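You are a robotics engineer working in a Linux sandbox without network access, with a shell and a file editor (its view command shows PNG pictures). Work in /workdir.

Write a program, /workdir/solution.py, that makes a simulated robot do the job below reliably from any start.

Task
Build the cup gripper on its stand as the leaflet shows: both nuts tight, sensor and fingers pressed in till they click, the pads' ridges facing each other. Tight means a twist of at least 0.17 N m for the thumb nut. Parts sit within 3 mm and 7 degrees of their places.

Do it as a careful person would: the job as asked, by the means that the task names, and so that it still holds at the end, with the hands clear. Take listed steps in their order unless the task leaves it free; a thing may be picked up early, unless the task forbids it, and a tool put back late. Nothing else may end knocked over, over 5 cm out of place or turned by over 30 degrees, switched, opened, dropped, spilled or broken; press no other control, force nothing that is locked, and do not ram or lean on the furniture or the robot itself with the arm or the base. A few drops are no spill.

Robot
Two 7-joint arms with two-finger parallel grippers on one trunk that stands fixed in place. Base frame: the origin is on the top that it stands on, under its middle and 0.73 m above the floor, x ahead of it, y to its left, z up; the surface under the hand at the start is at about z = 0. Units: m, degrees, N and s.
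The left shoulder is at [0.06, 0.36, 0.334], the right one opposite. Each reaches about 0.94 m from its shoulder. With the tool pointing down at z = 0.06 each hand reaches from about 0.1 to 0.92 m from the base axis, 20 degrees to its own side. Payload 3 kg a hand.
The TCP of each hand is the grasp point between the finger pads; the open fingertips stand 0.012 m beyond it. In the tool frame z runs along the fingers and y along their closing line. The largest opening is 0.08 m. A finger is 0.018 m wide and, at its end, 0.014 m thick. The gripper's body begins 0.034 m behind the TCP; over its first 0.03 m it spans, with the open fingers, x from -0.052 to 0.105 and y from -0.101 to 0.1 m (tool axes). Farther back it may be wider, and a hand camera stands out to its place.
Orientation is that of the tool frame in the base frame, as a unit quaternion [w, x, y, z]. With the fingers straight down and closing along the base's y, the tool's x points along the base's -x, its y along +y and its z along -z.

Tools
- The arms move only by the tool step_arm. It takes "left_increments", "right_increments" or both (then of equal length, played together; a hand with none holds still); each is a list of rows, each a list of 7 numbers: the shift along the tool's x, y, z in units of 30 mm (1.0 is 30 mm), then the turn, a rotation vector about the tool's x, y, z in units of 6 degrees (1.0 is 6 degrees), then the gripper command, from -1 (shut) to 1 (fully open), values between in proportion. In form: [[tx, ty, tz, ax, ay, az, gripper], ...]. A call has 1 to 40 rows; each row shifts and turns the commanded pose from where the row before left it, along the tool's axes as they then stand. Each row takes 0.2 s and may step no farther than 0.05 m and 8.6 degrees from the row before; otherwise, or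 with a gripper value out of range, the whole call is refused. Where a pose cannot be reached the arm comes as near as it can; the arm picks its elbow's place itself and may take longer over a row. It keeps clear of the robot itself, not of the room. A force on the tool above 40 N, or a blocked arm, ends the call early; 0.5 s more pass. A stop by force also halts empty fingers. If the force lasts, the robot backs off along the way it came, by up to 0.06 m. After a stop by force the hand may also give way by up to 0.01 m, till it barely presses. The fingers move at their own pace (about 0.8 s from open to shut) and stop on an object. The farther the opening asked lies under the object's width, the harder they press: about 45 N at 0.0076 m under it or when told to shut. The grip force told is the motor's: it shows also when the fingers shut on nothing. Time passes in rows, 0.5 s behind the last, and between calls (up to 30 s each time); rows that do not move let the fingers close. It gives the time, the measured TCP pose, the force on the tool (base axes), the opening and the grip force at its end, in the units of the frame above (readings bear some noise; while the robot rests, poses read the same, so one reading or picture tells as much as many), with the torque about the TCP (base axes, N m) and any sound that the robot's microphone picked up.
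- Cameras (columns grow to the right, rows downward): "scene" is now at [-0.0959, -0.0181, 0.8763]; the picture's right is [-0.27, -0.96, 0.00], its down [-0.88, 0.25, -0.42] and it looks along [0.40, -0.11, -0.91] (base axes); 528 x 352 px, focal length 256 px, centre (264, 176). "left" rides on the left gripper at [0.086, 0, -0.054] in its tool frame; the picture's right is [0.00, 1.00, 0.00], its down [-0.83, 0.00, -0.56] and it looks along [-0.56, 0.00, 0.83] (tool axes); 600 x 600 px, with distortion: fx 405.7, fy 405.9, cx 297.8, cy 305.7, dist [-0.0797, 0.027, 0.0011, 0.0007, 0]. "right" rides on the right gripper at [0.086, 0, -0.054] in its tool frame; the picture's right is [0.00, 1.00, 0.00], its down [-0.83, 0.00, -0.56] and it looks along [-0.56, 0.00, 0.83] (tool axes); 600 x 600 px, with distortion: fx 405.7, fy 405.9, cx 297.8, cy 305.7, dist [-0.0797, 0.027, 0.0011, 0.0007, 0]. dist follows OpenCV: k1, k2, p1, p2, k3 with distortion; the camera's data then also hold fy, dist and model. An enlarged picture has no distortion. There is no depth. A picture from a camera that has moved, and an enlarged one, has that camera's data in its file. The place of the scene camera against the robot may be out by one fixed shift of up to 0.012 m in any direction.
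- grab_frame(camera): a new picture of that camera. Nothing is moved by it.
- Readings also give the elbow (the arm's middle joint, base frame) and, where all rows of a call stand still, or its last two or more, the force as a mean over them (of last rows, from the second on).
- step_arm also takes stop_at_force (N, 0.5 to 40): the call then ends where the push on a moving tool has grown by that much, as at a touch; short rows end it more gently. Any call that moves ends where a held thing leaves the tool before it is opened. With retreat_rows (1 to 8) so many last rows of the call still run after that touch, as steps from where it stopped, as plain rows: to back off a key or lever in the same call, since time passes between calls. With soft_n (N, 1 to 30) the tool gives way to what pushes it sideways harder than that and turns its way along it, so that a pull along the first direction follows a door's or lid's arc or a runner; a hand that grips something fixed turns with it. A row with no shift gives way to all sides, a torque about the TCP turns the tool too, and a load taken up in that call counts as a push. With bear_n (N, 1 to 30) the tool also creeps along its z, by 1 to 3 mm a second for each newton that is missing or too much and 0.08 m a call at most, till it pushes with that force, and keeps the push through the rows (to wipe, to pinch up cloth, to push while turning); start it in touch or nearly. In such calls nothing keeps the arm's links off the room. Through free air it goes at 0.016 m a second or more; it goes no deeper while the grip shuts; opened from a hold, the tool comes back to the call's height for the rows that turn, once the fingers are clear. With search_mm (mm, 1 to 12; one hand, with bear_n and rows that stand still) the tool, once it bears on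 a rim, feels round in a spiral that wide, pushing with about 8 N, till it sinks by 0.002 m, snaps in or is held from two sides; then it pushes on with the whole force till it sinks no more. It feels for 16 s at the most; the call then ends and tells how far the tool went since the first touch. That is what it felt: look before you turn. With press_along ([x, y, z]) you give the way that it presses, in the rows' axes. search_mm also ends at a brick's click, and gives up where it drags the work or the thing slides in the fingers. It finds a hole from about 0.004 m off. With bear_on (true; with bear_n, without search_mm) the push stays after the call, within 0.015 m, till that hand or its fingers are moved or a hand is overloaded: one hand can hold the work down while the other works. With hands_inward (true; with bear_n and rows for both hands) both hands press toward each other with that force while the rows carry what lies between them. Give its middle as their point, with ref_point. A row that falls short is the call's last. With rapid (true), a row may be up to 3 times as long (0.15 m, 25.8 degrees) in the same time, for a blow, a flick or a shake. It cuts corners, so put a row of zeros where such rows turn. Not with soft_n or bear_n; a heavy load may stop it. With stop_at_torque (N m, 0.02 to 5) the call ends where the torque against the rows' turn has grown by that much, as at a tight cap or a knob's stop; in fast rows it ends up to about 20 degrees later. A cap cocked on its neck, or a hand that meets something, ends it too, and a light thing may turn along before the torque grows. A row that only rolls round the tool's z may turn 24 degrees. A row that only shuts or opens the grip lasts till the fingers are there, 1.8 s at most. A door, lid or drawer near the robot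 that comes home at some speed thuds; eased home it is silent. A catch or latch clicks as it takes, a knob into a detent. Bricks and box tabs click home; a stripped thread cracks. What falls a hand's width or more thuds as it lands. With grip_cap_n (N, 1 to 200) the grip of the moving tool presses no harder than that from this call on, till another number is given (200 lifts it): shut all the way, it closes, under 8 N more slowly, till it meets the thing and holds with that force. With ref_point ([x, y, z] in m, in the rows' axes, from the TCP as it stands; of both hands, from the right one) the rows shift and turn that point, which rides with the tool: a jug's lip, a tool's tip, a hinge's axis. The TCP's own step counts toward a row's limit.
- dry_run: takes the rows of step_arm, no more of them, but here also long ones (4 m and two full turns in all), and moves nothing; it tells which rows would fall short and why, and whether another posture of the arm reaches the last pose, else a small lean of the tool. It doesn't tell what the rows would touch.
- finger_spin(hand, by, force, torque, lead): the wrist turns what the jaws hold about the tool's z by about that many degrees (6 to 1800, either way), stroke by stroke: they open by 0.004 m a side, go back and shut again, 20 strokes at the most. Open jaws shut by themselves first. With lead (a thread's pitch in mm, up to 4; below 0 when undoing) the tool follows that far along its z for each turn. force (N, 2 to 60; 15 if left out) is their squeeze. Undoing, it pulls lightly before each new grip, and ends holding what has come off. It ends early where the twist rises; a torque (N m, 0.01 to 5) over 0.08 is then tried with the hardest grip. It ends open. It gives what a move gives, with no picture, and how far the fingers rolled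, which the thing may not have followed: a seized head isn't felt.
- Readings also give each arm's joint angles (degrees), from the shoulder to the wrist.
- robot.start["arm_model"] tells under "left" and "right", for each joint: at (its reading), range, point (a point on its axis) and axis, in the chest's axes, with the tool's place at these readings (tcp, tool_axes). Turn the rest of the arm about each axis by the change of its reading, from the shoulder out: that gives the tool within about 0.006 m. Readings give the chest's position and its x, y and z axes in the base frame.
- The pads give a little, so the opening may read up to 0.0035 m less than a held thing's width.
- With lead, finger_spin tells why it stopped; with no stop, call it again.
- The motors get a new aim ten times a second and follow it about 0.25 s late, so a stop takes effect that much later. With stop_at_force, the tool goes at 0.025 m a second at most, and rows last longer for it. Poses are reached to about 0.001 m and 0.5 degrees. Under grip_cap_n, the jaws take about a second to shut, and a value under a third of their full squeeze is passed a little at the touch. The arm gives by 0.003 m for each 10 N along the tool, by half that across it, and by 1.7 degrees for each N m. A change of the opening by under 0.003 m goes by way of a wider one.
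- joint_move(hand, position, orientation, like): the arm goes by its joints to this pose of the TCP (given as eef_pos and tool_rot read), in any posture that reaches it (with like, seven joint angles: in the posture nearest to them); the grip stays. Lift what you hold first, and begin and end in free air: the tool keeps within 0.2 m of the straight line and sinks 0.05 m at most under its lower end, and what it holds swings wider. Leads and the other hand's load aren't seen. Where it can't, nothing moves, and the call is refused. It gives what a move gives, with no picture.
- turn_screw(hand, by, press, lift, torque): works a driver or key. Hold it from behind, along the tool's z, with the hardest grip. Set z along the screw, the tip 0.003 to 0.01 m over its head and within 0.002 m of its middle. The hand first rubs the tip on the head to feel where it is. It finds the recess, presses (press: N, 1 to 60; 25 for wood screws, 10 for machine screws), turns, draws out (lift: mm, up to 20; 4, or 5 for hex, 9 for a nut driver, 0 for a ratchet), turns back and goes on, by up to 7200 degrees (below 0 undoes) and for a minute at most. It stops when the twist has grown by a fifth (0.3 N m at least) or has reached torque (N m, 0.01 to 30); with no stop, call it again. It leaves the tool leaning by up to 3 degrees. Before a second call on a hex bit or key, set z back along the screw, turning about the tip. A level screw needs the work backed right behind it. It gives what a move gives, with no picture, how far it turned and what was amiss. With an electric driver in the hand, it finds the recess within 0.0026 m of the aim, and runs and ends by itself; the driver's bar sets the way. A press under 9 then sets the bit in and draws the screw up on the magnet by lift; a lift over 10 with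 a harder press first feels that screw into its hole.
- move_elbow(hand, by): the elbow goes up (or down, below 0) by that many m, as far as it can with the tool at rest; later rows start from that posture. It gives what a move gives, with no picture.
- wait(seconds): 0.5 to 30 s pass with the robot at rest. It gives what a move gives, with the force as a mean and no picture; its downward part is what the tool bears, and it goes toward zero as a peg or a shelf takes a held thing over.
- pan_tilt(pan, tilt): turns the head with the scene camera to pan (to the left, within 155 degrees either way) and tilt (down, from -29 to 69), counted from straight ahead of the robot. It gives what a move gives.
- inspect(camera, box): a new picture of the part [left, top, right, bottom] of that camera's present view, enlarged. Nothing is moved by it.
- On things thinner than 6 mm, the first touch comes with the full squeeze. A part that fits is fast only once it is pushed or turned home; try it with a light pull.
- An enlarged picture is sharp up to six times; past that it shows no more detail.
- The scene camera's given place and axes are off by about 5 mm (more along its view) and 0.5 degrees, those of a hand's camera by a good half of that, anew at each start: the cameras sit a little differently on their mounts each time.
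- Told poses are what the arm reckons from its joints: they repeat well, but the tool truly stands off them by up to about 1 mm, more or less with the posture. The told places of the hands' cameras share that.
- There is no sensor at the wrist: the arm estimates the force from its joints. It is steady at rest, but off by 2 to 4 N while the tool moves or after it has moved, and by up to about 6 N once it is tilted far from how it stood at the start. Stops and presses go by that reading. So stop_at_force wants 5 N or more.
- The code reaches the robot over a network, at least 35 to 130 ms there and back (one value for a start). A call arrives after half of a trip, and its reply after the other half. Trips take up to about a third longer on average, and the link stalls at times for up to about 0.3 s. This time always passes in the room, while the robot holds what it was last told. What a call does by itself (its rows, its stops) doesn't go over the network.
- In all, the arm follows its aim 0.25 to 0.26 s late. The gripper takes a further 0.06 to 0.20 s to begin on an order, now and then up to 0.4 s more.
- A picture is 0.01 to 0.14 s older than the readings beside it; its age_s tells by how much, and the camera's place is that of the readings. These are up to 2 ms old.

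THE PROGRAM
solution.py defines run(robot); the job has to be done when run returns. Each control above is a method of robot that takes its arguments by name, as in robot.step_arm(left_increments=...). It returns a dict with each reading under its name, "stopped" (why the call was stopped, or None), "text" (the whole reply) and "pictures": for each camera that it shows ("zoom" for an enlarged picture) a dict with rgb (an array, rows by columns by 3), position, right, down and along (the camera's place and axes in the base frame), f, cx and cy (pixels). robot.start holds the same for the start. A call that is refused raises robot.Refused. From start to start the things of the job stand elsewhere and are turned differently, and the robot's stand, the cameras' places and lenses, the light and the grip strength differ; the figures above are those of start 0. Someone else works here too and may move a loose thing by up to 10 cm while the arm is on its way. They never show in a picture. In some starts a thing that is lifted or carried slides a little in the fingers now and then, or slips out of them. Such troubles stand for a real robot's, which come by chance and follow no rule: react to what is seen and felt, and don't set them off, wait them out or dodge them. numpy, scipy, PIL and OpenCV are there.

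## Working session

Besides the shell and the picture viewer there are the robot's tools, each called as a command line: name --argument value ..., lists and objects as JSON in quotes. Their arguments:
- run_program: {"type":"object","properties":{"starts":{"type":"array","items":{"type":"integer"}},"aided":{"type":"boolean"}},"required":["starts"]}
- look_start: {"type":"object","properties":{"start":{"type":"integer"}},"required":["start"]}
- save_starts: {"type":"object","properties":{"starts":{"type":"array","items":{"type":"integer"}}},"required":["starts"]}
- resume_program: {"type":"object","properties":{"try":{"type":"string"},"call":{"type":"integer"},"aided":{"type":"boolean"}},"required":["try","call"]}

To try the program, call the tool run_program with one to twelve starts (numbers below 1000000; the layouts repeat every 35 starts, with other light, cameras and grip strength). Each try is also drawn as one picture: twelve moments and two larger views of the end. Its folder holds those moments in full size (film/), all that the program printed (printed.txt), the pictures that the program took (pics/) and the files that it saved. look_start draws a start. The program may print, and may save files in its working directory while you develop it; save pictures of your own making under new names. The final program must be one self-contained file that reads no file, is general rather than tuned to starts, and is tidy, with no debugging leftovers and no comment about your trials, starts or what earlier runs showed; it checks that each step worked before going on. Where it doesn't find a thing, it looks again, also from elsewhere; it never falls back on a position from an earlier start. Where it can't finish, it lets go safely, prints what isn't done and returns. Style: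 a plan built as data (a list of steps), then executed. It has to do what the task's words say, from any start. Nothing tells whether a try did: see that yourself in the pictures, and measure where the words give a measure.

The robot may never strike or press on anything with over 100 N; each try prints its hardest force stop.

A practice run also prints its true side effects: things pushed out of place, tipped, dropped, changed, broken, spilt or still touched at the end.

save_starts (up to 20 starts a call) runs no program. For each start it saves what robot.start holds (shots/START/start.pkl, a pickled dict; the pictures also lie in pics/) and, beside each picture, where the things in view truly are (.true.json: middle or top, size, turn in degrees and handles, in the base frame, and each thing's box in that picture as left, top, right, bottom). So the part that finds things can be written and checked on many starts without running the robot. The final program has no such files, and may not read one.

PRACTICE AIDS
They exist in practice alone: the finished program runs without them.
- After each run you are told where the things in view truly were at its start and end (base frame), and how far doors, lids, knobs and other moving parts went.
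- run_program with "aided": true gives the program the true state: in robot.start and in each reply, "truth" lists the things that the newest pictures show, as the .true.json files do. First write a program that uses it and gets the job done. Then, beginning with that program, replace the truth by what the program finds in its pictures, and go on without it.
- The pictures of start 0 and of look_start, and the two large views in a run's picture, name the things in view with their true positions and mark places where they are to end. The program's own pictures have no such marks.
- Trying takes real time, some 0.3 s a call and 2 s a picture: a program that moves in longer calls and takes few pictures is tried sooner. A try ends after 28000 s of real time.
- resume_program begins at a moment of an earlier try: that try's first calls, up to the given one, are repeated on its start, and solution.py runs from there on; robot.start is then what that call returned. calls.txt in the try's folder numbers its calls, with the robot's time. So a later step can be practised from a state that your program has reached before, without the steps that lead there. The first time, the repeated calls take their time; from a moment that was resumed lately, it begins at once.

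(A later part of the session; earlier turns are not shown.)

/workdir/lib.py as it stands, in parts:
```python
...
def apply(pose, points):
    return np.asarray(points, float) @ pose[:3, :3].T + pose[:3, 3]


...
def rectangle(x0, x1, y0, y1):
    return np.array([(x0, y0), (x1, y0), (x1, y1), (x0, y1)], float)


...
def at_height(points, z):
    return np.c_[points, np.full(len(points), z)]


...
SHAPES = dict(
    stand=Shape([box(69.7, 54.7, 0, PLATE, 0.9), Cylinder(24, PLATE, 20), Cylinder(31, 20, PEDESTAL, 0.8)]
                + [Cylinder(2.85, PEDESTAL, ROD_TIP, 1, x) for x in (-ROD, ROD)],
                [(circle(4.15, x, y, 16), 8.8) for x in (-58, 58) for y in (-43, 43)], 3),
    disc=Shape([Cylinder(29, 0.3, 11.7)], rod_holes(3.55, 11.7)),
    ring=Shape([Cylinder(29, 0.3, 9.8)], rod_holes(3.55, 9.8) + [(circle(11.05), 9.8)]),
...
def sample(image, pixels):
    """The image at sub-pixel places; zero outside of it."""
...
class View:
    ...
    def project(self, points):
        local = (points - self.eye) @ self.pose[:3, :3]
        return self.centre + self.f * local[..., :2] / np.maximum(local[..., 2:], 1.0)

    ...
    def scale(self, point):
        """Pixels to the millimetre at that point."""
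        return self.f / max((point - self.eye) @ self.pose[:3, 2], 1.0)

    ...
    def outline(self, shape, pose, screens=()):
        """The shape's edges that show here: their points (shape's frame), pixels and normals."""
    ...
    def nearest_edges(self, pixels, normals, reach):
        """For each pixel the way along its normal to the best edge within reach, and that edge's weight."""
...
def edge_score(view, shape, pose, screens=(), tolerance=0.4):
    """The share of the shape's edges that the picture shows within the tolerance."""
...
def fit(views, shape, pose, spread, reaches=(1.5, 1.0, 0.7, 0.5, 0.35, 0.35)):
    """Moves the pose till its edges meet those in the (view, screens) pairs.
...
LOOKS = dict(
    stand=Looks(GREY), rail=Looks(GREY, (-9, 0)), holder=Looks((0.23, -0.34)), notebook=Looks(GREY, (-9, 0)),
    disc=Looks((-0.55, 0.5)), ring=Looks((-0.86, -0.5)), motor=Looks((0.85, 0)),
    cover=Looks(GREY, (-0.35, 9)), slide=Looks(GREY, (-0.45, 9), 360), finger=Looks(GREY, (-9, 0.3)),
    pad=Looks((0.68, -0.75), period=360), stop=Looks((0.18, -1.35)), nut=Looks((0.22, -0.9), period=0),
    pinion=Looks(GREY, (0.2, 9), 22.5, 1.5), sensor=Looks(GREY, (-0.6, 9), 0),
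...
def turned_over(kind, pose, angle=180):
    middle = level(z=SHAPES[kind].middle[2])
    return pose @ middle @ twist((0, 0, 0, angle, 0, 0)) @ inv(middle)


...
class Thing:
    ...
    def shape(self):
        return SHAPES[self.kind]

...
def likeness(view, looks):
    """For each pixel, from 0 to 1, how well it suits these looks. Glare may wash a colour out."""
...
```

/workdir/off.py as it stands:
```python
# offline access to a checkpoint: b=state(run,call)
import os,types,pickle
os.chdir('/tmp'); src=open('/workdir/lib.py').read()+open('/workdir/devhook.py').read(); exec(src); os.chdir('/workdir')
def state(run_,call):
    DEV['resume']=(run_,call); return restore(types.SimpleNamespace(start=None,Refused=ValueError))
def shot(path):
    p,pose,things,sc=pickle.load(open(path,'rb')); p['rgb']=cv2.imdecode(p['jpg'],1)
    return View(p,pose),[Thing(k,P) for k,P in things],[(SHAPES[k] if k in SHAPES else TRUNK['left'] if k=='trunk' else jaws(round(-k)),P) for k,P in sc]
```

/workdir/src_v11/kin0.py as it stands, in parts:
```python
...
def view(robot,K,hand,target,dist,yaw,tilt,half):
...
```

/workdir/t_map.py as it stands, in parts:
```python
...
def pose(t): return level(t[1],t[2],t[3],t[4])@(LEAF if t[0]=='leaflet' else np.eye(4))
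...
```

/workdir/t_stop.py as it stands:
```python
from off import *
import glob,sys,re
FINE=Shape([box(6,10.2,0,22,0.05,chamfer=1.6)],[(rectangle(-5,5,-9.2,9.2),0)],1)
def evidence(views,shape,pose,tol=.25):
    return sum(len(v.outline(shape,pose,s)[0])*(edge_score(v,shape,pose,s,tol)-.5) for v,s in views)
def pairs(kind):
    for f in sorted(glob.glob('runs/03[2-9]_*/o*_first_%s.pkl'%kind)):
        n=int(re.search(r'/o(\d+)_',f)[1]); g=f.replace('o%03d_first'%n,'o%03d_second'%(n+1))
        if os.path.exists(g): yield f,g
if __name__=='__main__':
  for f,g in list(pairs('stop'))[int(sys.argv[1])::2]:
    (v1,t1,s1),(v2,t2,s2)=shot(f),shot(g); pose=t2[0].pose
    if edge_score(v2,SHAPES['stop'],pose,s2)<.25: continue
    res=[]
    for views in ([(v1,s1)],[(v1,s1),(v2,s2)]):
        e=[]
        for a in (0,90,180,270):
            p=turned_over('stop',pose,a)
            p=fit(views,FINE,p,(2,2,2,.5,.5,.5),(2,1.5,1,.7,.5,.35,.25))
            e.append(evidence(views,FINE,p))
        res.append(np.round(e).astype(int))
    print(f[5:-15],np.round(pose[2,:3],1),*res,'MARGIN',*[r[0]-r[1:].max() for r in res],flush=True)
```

```bash
cd /workdir && export OMP_NUM_THREADS=1 && sed -n 172,212p src/35* && cat > t_stop2.py <<'E'
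from t_stop import *
def crease(view,pose,screens):
    pts,px,nm=view.outline(FINE,pose,screens); sc=view.scale(apply(pose,FINE.middle))
    depth=lambda mask: sample(cv2.distanceTransform(np.uint8(mask),cv2.DIST_L2,3),px)/sc
    hull=np.zeros(view.rgb.shape[:2],np.uint8); P=np.vstack([at_height(rectangle(-5,5,-9.2,9.2),0),at_height(rectangle(-6,6,-10.2,10.2),1.6),at_height(rectangle(-6,6,-10.2,10.2),22)])
    cv2.fillConvexPoly(hull,cv2.convexHull(np.int32(view.project(apply(pose,P)))),1)
    keep=(pts[:,2]<1.7)&(depth(hull)>.6)
    way,trust=view.nearest_edges(px,nm,.3*sc)
    s=np.sqrt(trust)*(depth(likeness(view,LOOKS['stop'])>.5)>.4)
    return s[keep]
if __name__=='__main__':
  for f,g in list(pairs('stop'))[int(sys.argv[1])::2]:
    (v1,t1,s1),(v2,t2,s2)=shot(f),shot(g); pose=t2[0].pose
    if edge_score(v2,SHAPES['stop'],pose,s2)<.25: continue
    res=[]
    for views in ([(v1,s1)],[(v2,s2)]):
        e=[]
        for a in (0,90,180,270):
            p=turned_over('stop',pose,a)
            p=fit(views,FINE,p,(2,2,2,.5,.5,.5),(2,1.5,1,.7,.5,.35,.25))
            s=crease(views[0][0],p,views[0][1]); e.append(np.sum(s)/max(len(s),20))
        res.append(np.round(e,2))
    print(f[5:-15],np.round(pose[2,:3],1),*res,'MAX',*[r[1:].max() for r in res],flush=True)
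E
(timeout 500 python t_stop2.py 0 > /tmp/a0.txt 2>&1 & timeout 500 python t_stop2.py 1 > /tmp/a1.txt 2>&1; wait); cat /tmp/a0.txt /tmp/a1.txt | wc -l; cat /tmp/a0.txt /tmp/a1.txt | awk '{print $(NF-1)+$NF, $0}' | sort -nr | head -24; grep -hv '[ -]0\.  1\.\]\|0\. -0\.  1\.\]\|0\. 0\. 1\.\]' /tmp/a0.txt /tmp/a1.txt | head -20
```

```text
            best = Thing(kind, guess, score)
    return best


def silhouette(view, shape, pose):
    mask = np.zeros(view.rgb.shape[:2], np.uint8)
    for solid in shape.solids:
        pixels = np.clip(view.project(apply(pose, solid.corners)), -5000, 5000)
        cv2.fillConvexPoly(mask, cv2.convexHull(np.int32(16 * pixels)), 1, shift=4)
    return mask


def distances_from(mask):
    return cv2.distanceTransform(1 - mask, cv2.DIST_L2, 3)


def showing(view, shape, pose, screens):
    """The share of the shape that lies in the picture with nothing before it."""
    points = apply(pose, shape.cloud[::1 + len(shape.cloud) // 300])
    return np.mean(view.inside(view.project(points)) & ~hidden(points, view.eye, screens))


def rating(view, kind, pose, screens):
    """How well both the edges and the colour bear out a thing at this pose; 0 where too little of it shows."""
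    shape, like = SHAPES[kind], likeness(view, LOOKS[kind])
    shown = showing(view, shape, pose, screens)
    if shown < 0.5:
        return 0.0
    away = distances_from(silhouette(view, shape, pose)) / view.scale(apply(pose, shape.middle))
    score = edge_score(view, shape, pose, screens, 0.5) * min(1.0, like[away == 0].mean() / 0.6) * (0.5 + 0.5 * shown)
    if lowest(shape, pose) < RAISED:
        on_mat = np.mean(colours(view)[(away > 2) & (away < 30), 1] < MAT_REDNESS / 2)
        score *= (1 - like[(away > 2) & (away < 7)].mean()) * min(1.0, on_mat / 0.3)
    return score * LOOKS[kind].gain


def is_gone(view, thing, screens):
    """Whether the picture shows the thing's place without the thing's colour on it."""
    if showing(view, *thing.solid, screens) < 0.8:
        return False
    return likeness(view, LOOKS[thing.kind])[silhouette(view, *thing.solid) > 0].mean() < 0.25
98
1.92 036_start452/o152 [0. 0. 1.] [0.   0.   0.96 0.  ] [0.   0.   0.96 0.  ] MAX 0.96 0.96
1.73 036_start452/o141 [-0. -0.  1.] [0.   0.35 0.49 0.94] [0.   0.32 0.45 0.79] MAX 0.94 0.79
1.69 034_start370/o138 [ 0. -0.  1.] [0.   0.4  0.6  0.84] [0.   0.51 0.69 0.85] MAX 0.84 0.85
1.57 034_start360/o145 [-0.  0.  1.] [0.   0.73 0.52 0.35] [0.   0.84 0.71 0.46] MAX 0.73 0.84
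1.46 034_start366/o117 [ 0. -0.  1.] [0.   0.   0.72 0.  ] [0.   0.   0.74 0.  ] MAX 0.72 0.74
1.39 036_start462/o132 [ 0. -0.  1.] [0.   0.   0.67 0.  ] [0.   0.   0.72 0.  ] MAX 0.67 0.72
1.38 033_start213/o256 [-0. -0.  1.] [0.   0.   0.72 0.  ] [0.   0.   0.66 0.  ] MAX 0.72 0.66
1.37 036_start461/o117 [0. 0. 1.] [0.   0.   0.71 0.  ] [0.   0.   0.66 0.  ] MAX 0.71 0.66
1.31 034_start366/o107 [ 0. -0.  1.] [0.   0.   0.67 0.  ] [0.   0.   0.64 0.  ] MAX 0.67 0.64
1.3 035_start404/o139 [0. 0. 1.] [0.   0.   0.61 0.  ] [0.   0.   0.69 0.  ] MAX 0.61 0.69
1.3 034_start354/o106 [0. 0. 1.] [0.   0.   0.61 0.  ] [0.   0.   0.69 0.  ] MAX 0.61 0.69
1.29 036_start454/o044 [0. 0. 1.] [0.   0.   0.64 0.58] [0.   0.   0.6  0.65] MAX 0.64 0.65
1.27 036_start473/o124 [0. 0. 1.] [0.   0.   0.68 0.  ] [0.   0.   0.59 0.  ] MAX 0.68 0.59
1.27 035_start410/o119 [-0. -0.  1.] [0.   0.   0.58 0.  ] [0.   0.   0.69 0.  ] MAX 0.58 0.69
1.27 035_start406/o161 [0. 0. 1.] [0.   0.37 0.53 0.77] [0.   0.5  0.36 0.23] MAX 0.77 0.5
1.27 035_start404/o045 [-0.  0.  1.] [0.   0.   0.67 0.  ] [0.  0.  0.6 0. ] MAX 0.67 0.6
1.26 034_start360/o122 [0. 0. 1.] [0.   0.   0.41 0.63] [0.48 0.   0.27 0.63] MAX 0.63 0.63
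1.25 035_start396/o133 [0. 0. 1.] [0.   0.   0.57 0.  ] [0.   0.   0.68 0.  ] MAX 0.57 0.68
1.24 036_start462/o036 [0. 0. 1.] [0.   0.   0.64 0.  ] [0.  0.  0.6 0. ] MAX 0.64 0.6
1.24 036_start457/o140 [0. 0. 1.] [0.   0.   0.64 0.  ] [0.15 0.   0.6  0.  ] MAX 0.64 0.6
1.24 036_start454/o141 [-0.  0.  1.] [0.   0.   0.65 0.  ] [0.   0.   0.59 0.  ] MAX 0.65 0.59
1.24 034_start357/o132 [-0.  0.  1.] [0.   0.   0.65 0.  ] [0.   0.   0.59 0.  ] MAX 0.65 0.59
1.23 036_start482/o153 [-0. -0.  1.] [0.   0.   0.62 0.  ] [0.   0.   0.61 0.  ] MAX 0.62 0.61
1.23 036_start461/o128 [-0.  0.  1.] [0.   0.   0.58 0.  ] [0.   0.   0.65 0.  ] MAX 0.58 0.65
034_start360/o137 [ 0.  1. -0.] [0.49 0.45 0.   0.  ] [0.   0.53 0.74 0.  ] MAX 0.45 0.74
034_start370/o130 [-0.  1. -0.] [0.   0.4  0.14 0.  ] [0.61 0.5  0.   0.  ] MAX 0.4 0.5
036_start452/o133 [0. 1. 0.] [0.49 0.34 0.16 0.  ] [0.   0.38 0.62 0.  ] MAX 0.34 0.62
036_start452/o144 [0. 1. 0.] [0.08 0.32 0.41 0.  ] [0.38 0.38 0.36 0.  ] MAX 0.41 0.38
```

```bash
cd /workdir && wc -l src/* && cat src/35* src/37*
```

```text
    19 src/00_head.py
   292 src/10_geometry.py
    67 src/20_parts.py
   157 src/30_vision.py
   273 src/35_detect.py
   116 src/37_locate.py
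   311 src/40_arm.py
    46 src/50_room.py
   139 src/55_table.py
   298 src/60_planning.py
   217 src/70_survey.py
   287 src/72_handler.py
   351 src/75_builder.py
    86 src/80_plan.py
    44 src/kin0.py
  2703 total
# ---------------------------------------------------------- finding things

MAT_REDNESS = -0.26
FLAT = np.eye(3)[:2]
RAISED = 5.0
BALL = at_height(np.vstack([circle(radius) for radius in (1.2, 0.9, 0.6, 0.3, 0.05)]), 0)


@dataclass(frozen=True)
class Looks:
    """Redness and blueness, brightness against the mat, and the turn after which a thing looks the same.

    `gain` makes up for edges that are too fine to show well."""
    chroma: tuple
    brightness: tuple = (-9, 9)
    period: float = 180
    gain: float = 1.0


GREY = (0, 0)
LOOKS = dict(
    stand=Looks(GREY), rail=Looks(GREY, (-9, 0)), holder=Looks((0.23, -0.34)), notebook=Looks(GREY, (-9, 0)),
    disc=Looks((-0.55, 0.5)), ring=Looks((-0.86, -0.5)), motor=Looks((0.85, 0)),
    cover=Looks(GREY, (-0.35, 9)), slide=Looks(GREY, (-0.45, 9), 360), finger=Looks(GREY, (-9, 0.3)),
    pad=Looks((0.68, -0.75), period=360), stop=Looks((0.18, -1.35)), nut=Looks((0.22, -0.9), period=0),
    pinion=Looks(GREY, (0.2, 9), 22.5, 1.5), sensor=Looks(GREY, (-0.6, 9), 0),
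)
LYING = dict(sensor=[twist((0, 0, 7, 0, 90, 0))])
SAME_EITHER_WAY_UP = ("disc", "ring", "pinion", "stop", "cover")


def period_of(kind, pose):
    return 360 if is_tipped(pose) else LOOKS[kind].period


def turned_over(kind, pose, angle=180):
    middle = level(z=SHAPES[kind].middle[2])
    return pose @ middle @ twist((0, 0, 0, angle, 0, 0)) @ inv(middle)


def right_way_up(kind, pose):
    """The pose; turned over if it is upside down and that makes no difference to the part."""
    return turned_over(kind, pose) if kind in SAME_EITHER_WAY_UP and pose[2, 2] < 0 else pose


@dataclass(eq=False)
class Thing:
    kind: str
    pose: np.ndarray
    score: float = 0.0

    @property
    def shape(self):
        return SHAPES[self.kind]

    @property
    def solid(self):
        return self.shape, self.pose

    @property
    def middle(self):
        return apply(self.pose, self.shape.middle)

    @property
    def corners(self):
        return apply(self.pose, self.shape.corners)

    @property
    def cloud(self):
        return apply(self.pose, self.shape.cloud)

    @property
    def bottom(self):
        return lowest(self.shape, self.pose)

    def seen_from(self, carrier):
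        """The thing in the base frame, where its own pose is told in the frame of what carries it."""
        return Thing(self.kind, carrier @ self.pose, self.score)


def colours(view):
    """The view's tones, with the brightness told against the mat and the colour cast taken out."""
    if "colours" not in view.cache:
        tones = view.tones(1.0)
        mat = tones[(tones[..., 1] < -0.12) & (tones[..., 1] > -0.45) & (abs(tones[..., 2]) < 0.15)]
        usual = np.median(mat, axis=0) if len(mat) > tones.size / 30 else (4.7, MAT_REDNESS, 0)
        view.cache["colours"] = tones - np.float32(usual) + np.float32((0, MAT_REDNESS, 0))
    return view.cache["colours"]


def likeness(view, looks):
    """For each pixel, from 0 to 1, how well it suits these looks. Glare may wash a colour out."""
    if looks not in view.cache:
        brightness, chroma = colours(view)[..., 0], colours(view)[..., 1:]
        own = np.float32(looks.chroma)
        strength = np.clip(chroma @ own / (own @ own + 1e-6), 0.5, 1.15)
        miss = norm(chroma - strength[..., None] * own, axis=2) / (0.13 + 0.06 * norm(own))
        lit = np.minimum(brightness - looks.brightness[0], looks.brightness[1] - brightness)
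        view.cache[looks] = np.float32(np.clip(lit / 0.2 + 0.5, 0, 1) / (1 + miss ** 6))
    return view.cache[looks]


def footprint(shape, pose, cell):
    """A filter that answers 1 to the shape's outline seen from above with nothing like it around."""
    half = int(shape.radius / cell) + 5
    inner = np.zeros((2 * half + 1,) * 2, np.uint8)
    for solid in shape.solids:
        cells = (apply(pose, solid.corners)[:, 1::-1] / cell + half) * 16
        cv2.fillConvexPoly(inner, cv2.convexHull(np.int32(cells)), 1, shift=4)
    close, far = (cv2.dilate(inner, cv2.getStructuringElement(cv2.MORPH_ELLIPSE, (size, size)))
                  for size in (3, 9 if cell < 3 else 7))
    core = cv2.erode(inner, np.ones((2, 2), np.uint8))
    return np.float32(core / core.sum() - 0.9 * (far - close) / (far - close).sum())


def turns(shape, period):
    """Yaws that lie close enough together for a coarse search."""
    return np.linspace(0, period, max(1, round(period * shape.radius / 450)), endpoint=False)


def blobs(view, kind, rest, bounds, count):
    """Poses within the bounds at which the picture has the thing's colour in about its outline."""
    shape, frame_of_view = SHAPES[kind], rectangle(0, view.size[0], 0, view.size[1])
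    cell = np.clip(shape.radius / 12, 2, 5)
    centred = frame(-apply(rest, shape.middle) * (1, 1, 0)) @ rest
    height = np.median(apply(rest, shape.cloud)[:, 2]) * 1.3
    reach = view.on_level(frame_of_view, height)[:, :2]
    low, high = np.maximum(reach.min(axis=0), bounds[0]), np.minimum(reach.max(axis=0), bounds[1])
    if np.any(high < low + 10 * cell):
        return []
    xs, ys = (np.arange(low[i], high[i], cell) for i in (0, 1))
    pixels = view.project(np.stack(np.broadcast_arrays(xs[:, None], ys, height), axis=-1))
    plan = sample(likeness(view, LOOKS[kind]), pixels)
    if plan.sum() < 10:
        return []
    yaws = turns(shape, period_of(kind, rest))
    answers = np.array([cv2.filter2D(plan, -1, footprint(shape, level(yaw=yaw) @ centred, cell), borderType=0)
                        for yaw in yaws])
    best, found = answers.max(axis=0), []
    while len(found) < count and best.max() > 0.42:
        i, j = np.unravel_index(best.argmax(), best.shape)
        found.append(level(xs[i], ys[j], 0, yaws[answers[:, i, j].argmax()]) @ centred)
        cv2.circle(best, (int(j), int(i)), int(0.5 * shape.radius / cell) + 3, 0, -1)
    return found


def turned(pose, shape, yaw):
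    """The pose, turned about the upright through the shape's middle."""
    pivot = frame(apply(pose, shape.middle))
    return pivot @ level(yaw=yaw) @ inv(pivot) @ pose


def likely_yaws(shape, period):
    """Turns to try from a coarse guess: all round for a small thing, a few degrees for a long one."""
    fine = 80 / shape.radius
    if shape.radius < 50:
        return np.linspace(0, period, max(4, round(period / fine / 3)), endpoint=False) if period else [0]
    return np.add.outer(np.arange(0, period, 180), np.arange(-5, 6) * fine).ravel()


def pin_down(view, kind, pose, screens, reach, yaws=None):
    """The thing where its edges fit best near that pose, with a score from 0 to 1."""
    shape, period = SHAPES[kind], period_of(kind, pose)
    nearby = apply(pose, shape.middle) + (shape.radius + reach) * BALL
    screens = [screen for screen in screens if hidden(nearby, view.eye, [screen]).any()]
    yaws = likely_yaws(shape, period) if yaws is None else yaws
    best, starts = Thing(kind, pose), [turned(pose, shape, yaw) for yaw in yaws]
    for _, guess in search(view, shape, starts, FLAT, reach, 1.4, screens, 1 + (period > 180)):
        guess = fit([(view, screens)], shape, guess, leeway(pose, 5, 0.5, 9 if period else 0), (2, 1.4, 1, 0.7, 0.5))
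        score = rating(view, kind, guess, screens)
        if score > best.score:
            best = Thing(kind, guess, score)
    return best


def silhouette(view, shape, pose):
    mask = np.zeros(view.rgb.shape[:2], np.uint8)
    for solid in shape.solids:
        pixels = np.clip(view.project(apply(pose, solid.corners)), -5000, 5000)
        cv2.fillConvexPoly(mask, cv2.convexHull(np.int32(16 * pixels)), 1, shift=4)
    return mask


def distances_from(mask):
    return cv2.distanceTransform(1 - mask, cv2.DIST_L2, 3)


def showing(view, shape, pose, screens):
    """The share of the shape that lies in the picture with nothing before it."""
    points = apply(pose, shape.cloud[::1 + len(shape.cloud) // 300])
    return np.mean(view.inside(view.project(points)) & ~hidden(points, view.eye, screens))


def rating(view, kind, pose, screens):
    """How well both the edges and the colour bear out a thing at this pose; 0 where too little of it shows."""
    shape, like = SHAPES[kind], likeness(view, LOOKS[kind])
    shown = showing(view, shape, pose, screens)
    if shown < 0.5:
        return 0.0
    away = distances_from(silhouette(view, shape, pose)) / view.scale(apply(pose, shape.middle))
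    score = edge_score(view, shape, pose, screens, 0.5) * min(1.0, like[away == 0].mean() / 0.6) * (0.5 + 0.5 * shown)
    if lowest(shape, pose) < RAISED:
        on_mat = np.mean(colours(view)[(away > 2) & (away < 30), 1] < MAT_REDNESS / 2)
        score *= (1 - like[(away > 2) & (away < 7)].mean()) * min(1.0, on_mat / 0.3)
    return score * LOOKS[kind].gain


def is_gone(view, thing, screens):
    """Whether the picture shows the thing's place without the thing's colour on it."""
    if showing(view, *thing.solid, screens) < 0.8:
        return False
    return likeness(view, LOOKS[thing.kind])[silhouette(view, *thing.solid) > 0].mean() < 0.25


def is_reversed(view, thing, screens):
    """Whether a pad shows its hole at the end that was taken for its top. Nothing else tells its ends apart."""
    over = turned_over(thing.kind, thing.pose)
    in_sight = unit(over[:3, 3] - view.eye) @ over[:3, 2] > 0.4
    return thing.kind == "pad" and in_sight and edge_score(view, PAD_MOUTH, over, screens, 1) > 0.8


def detect(view, kind, screens, bounds, count=4, rests=()):
    """Where the view may show things of this kind on the table, lying as they usually do or in one of those `rests`."""
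    shape, found = SHAPES[kind], []
    for rest in rests or [np.eye(4)] + LYING.get(kind, []):
        guesses = [pose for pose in blobs(view, kind, rest, bounds, count + 4)
                   if not hidden(apply(pose, [shape.middle]), view.eye, screens)[0]]
        found += [pin_down(view, kind, pose, screens, 7 + shape.radius / 15) for pose in guesses[:count]]
    return found


def detect_perched_sensor(view, supports, screens):
    """Where the view may show the sensor standing on another thing. Its dark red lens gives it away."""
    brightness, redness, blueness = cv2.split(colours(view))
    lenses = np.uint8((redness > 0.25) & (abs(blueness) < 0.25) & (brightness < -0.3))
    _, _, stats, centres = cv2.connectedComponentsWithStats(lenses)
    found = []
    for support in supports:
        areas = stats[:, cv2.CC_STAT_AREA] / view.scale(support.middle) ** 2
        tops = apply(support.pose, support.shape.tops(4))
        for z in np.unique(np.round(tops[:, 2])):
            there = tops[abs(tops[:, 2] - z) < 0.6, :2]
            for x, y, _ in view.on_level(centres[(areas > 6) & (areas < 70)], z + SHAPES["sensor"].high[2]):
                if norm(there - (x, y), axis=1).min() < 7:
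                    found.append(pin_down(view, "sensor", level(x, y, z), screens, 2))
    return found


def weight(thing):
    """A large thing is less likely to be seen by chance than a small one with the same score."""
    return thing.score * (1 + thing.shape.radius / 100)


def without_rivals(view, things):
    """Of things of one colour that claim the same pixels, only the best."""
    kept = {}
    for thing in sorted(things, key=weight, reverse=True):
        mask = silhouette(view, *thing.solid)
        if not any(np.sum(mask & taken) > 0.35 * min(mask.sum(), taken.sum()) for other, taken in kept.items()
                   if norm(np.subtract(LOOKS[other.kind].chroma, LOOKS[thing.kind].chroma)) < 0.5):
            kept[thing] = mask
    return list(kept)


def detect_leaflet(view, screens):
    """The leaflet stands like a tent at the far side of the table, and faces the robot."""
    shape, ridge_level = SHAPES["leaflet"], frame(axes=np.roll(np.eye(3), 1, axis=0))
    poses = [level(660, y, 0, yaw) @ ridge_level for y in (-240, 0, 240) for yaw in range(-106, -73, 4)]
    found = []
    for _, pose in search(view, shape, poses, FLAT, 132, 6, screens):
        pose = fit([(view, screens)], shape, pose, (20, 2, 20, 0, 9, 0), (14, 10, 7, 5, 4, 3))
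        found.append(Thing("leaflet", pose, edge_score(view, shape, pose, screens, 4)))
    return max(found, key=lambda thing: thing.score, default=Thing("leaflet", np.eye(4)))
# ------------------------------------------------- finding a part that fell

HIGHEST_REST = 135.0
FREE = (4, 4, 4, 12, 12, 12)
STEEP = [SHAPES["leaflet"], *TRUNK.values()]


def novelty(view, kind, screens):
    """Two masks: what looks like that kind though no known thing explains it, and where the part may be at all."""
    like = likeness(view, LOOKS[kind]) > 0.5
    novel, covered = like.copy(), np.zeros_like(like)
    for body, pose in screens:
        for solid in body.solids:
            mask = silhouette(view, Body([solid]), pose)
            covered |= mask > 0
            if mask.any() and (body in STEEP or like[mask > 0].mean() > 0.3):
                novel &= cv2.dilate(mask, np.ones((5, 5))) == 0
    return cv2.morphologyEx(np.uint8(novel), cv2.MORPH_OPEN, np.ones((3, 3))), np.uint8(covered | like)


def suspects(view, kind, screens, bounds):
    """What may be a stray part of that kind: how well its size suits, and the line of sight to it (two points)."""
    _, _, stats, centres = cv2.connectedComponentsWithStats(novelty(view, kind, screens)[0])
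    found, ends = [], [view.on_level(centres[1:], z) for z in (0, HIGHEST_REST)]
    for area, foot, head in zip(stats[1:, cv2.CC_STAT_AREA], *ends):
        size = area / (1.1 * SHAPES[kind].radius * view.scale(foot)) ** 2
        if 0.12 < size < 5 and within(foot, bounds):
            found.append((min(size, 1 / size), np.array([foot, head])))
    view.cache.clear()
    return found


def plumb_line(thing):
    return np.array([(*thing.middle[:2], z) for z in (0, HIGHEST_REST)])


def cross(a, b):
    """Whether two lines of sight meet."""
    return norm(np.linspace(*a, 30) - np.linspace(*b, 30), axis=1).min() < 15


def attraction(view, kind, screens, point):
    """A map that is 1 on what is novel and 1/2 where the part may hide, and that slopes away from both."""
    novel, possible = (distances_from(mask) / view.scale(point) for mask in novelty(view, kind, screens))
    return np.maximum(1 / (1 + np.minimum(novel, 1e4) / 4), 0.5 / (1 + np.minimum(possible, 1e4) / 4))


def covering_poses(views, kind, sight, count=24):
    """Poses near the line of sight in which the part covers what is novel in all the (view, screens) pairs."""
    shape, chance = SHAPES[kind], np.random.default_rng(0)
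    points = chance.choice(shape.cloud, 60) - shape.middle
    maps = [(view, attraction(view, kind, screens, sight[0])) for view, screens in views]

    def merit(states):
        world = states[:, None, :3] + points @ Rotation.from_rotvec(states[:, 3:]).inv().as_matrix()
        return (np.mean([sample(values, view.project(world)).mean(axis=1) for view, values in maps], axis=0)
                + 0.03 * np.minimum(world[..., 2].min(axis=1), 0))

    places = np.linspace(*sight, 4000) + chance.normal(0, shape.radius / 4, (4000, 3))
    states = np.c_[places, Rotation.random(4000, chance).as_rotvec()]
    merits = merit(states)
    for stride in np.geomspace(0.5, 0.02, 70):
        trials = states + stride * chance.normal(size=states.shape) * np.repeat((shape.radius / 2, 1), 3)
        gains = merit(trials) - merits
        states[gains > 0], merits = trials[gains > 0], merits + np.maximum(gains, 0)
        best = np.argsort(-merits)[:max(150, int(0.88 * len(merits)))]
        states, merits = states[best], merits[best]
    poses = []
    for state in states:
        pose = right_way_up(kind, frame(state[:3], rotation(np.degrees(state[3:]))) @ frame(-shape.middle))
        if len(poses) < count and not any(near(pose, other, 4, 12) for other in poses):
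            poses.append(pose)
    return poses


@functools.lru_cache
def all_rests(kind):
    """The ways in which a part can lie on the table."""
    shape, found = SHAPES[kind], {}
    period = 1 if isinstance(shape.solids[0], Cylinder) else LOOKS[kind].period
    for x, y, z, _ in ConvexHull(shape.corners).equations:
        pose = aligning((x, y, z), (0, 0, -1))
        pose = lifted(pose, -lowest(shape, pose))
        corners, centre = apply(pose, shape.corners), apply(pose, shape.cloud.mean(axis=0))
        feet = cv2.convexHull(np.float32(corners[corners[:, 2] < 0.3, :2]))
        if cv2.pointPolygonTest(feet, centre[:2], True) > 0 and not (kind in SAME_EITHER_WAY_UP and z > 0.5):
            found.setdefault((round(z, 1), round(np.degrees(np.arctan2(y, x))) % period * (abs(z) < 0.999)), pose)
    return list(found.values())


def grounded(shape, pose):
    """The pose, set flat on the table if it is all but so."""
    middle = frame(apply(pose, shape.middle))
    flat = middle @ aligning(pose[:3, :3] @ np.round(pose[2, :3]), (0, 0, 1)) @ inv(middle) @ pose
    flat = lifted(flat, -lowest(shape, flat))
    return flat if abs(apply(flat, shape.corners) - apply(pose, shape.corners)).max() < 3 else pose


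def locate(views, kind, sight, guesses):
    """The part, lying in any way, near the line of sight or at one of the guessed poses; with a score from 0 to 1."""
    shape = SHAPES[kind]

    def fitted(pose):
        pose = fit(views, shape, pose, FREE, (3, 2.5, 2, 1.5, 1, 0.7, 0.5, 0.5))
        shown = np.mean(sorted(rating(view, kind, pose, screens) for view, screens in views)[-2:])
        afloat = max(abs(lowest(shape, pose)) - 0.5, 0) * (lowest(shape, pose) < RAISED)
        return Thing(kind, grounded(shape, pose), shown / (1 + afloat / 10))

    def score(pose):
        return sum(edge_score(view, shape, pose, screens, 1) for view, screens in views)

    bounds = sight[0, :2] + (2 * shape.radius + 80) * np.array([[-1], [1]])
    flat = [thing.pose for view, screens in views for thing in detect(view, kind, screens, bounds, 1, all_rests(kind))]
    best = max(map(fitted, covering_poses(views, kind, sight) + guesses + flat), key=weight)
    spun = max((best.pose @ level(yaw=yaw) for yaw in range(0, 360, 4)), key=score)
    return max(best, fitted(spun), key=weight)
```

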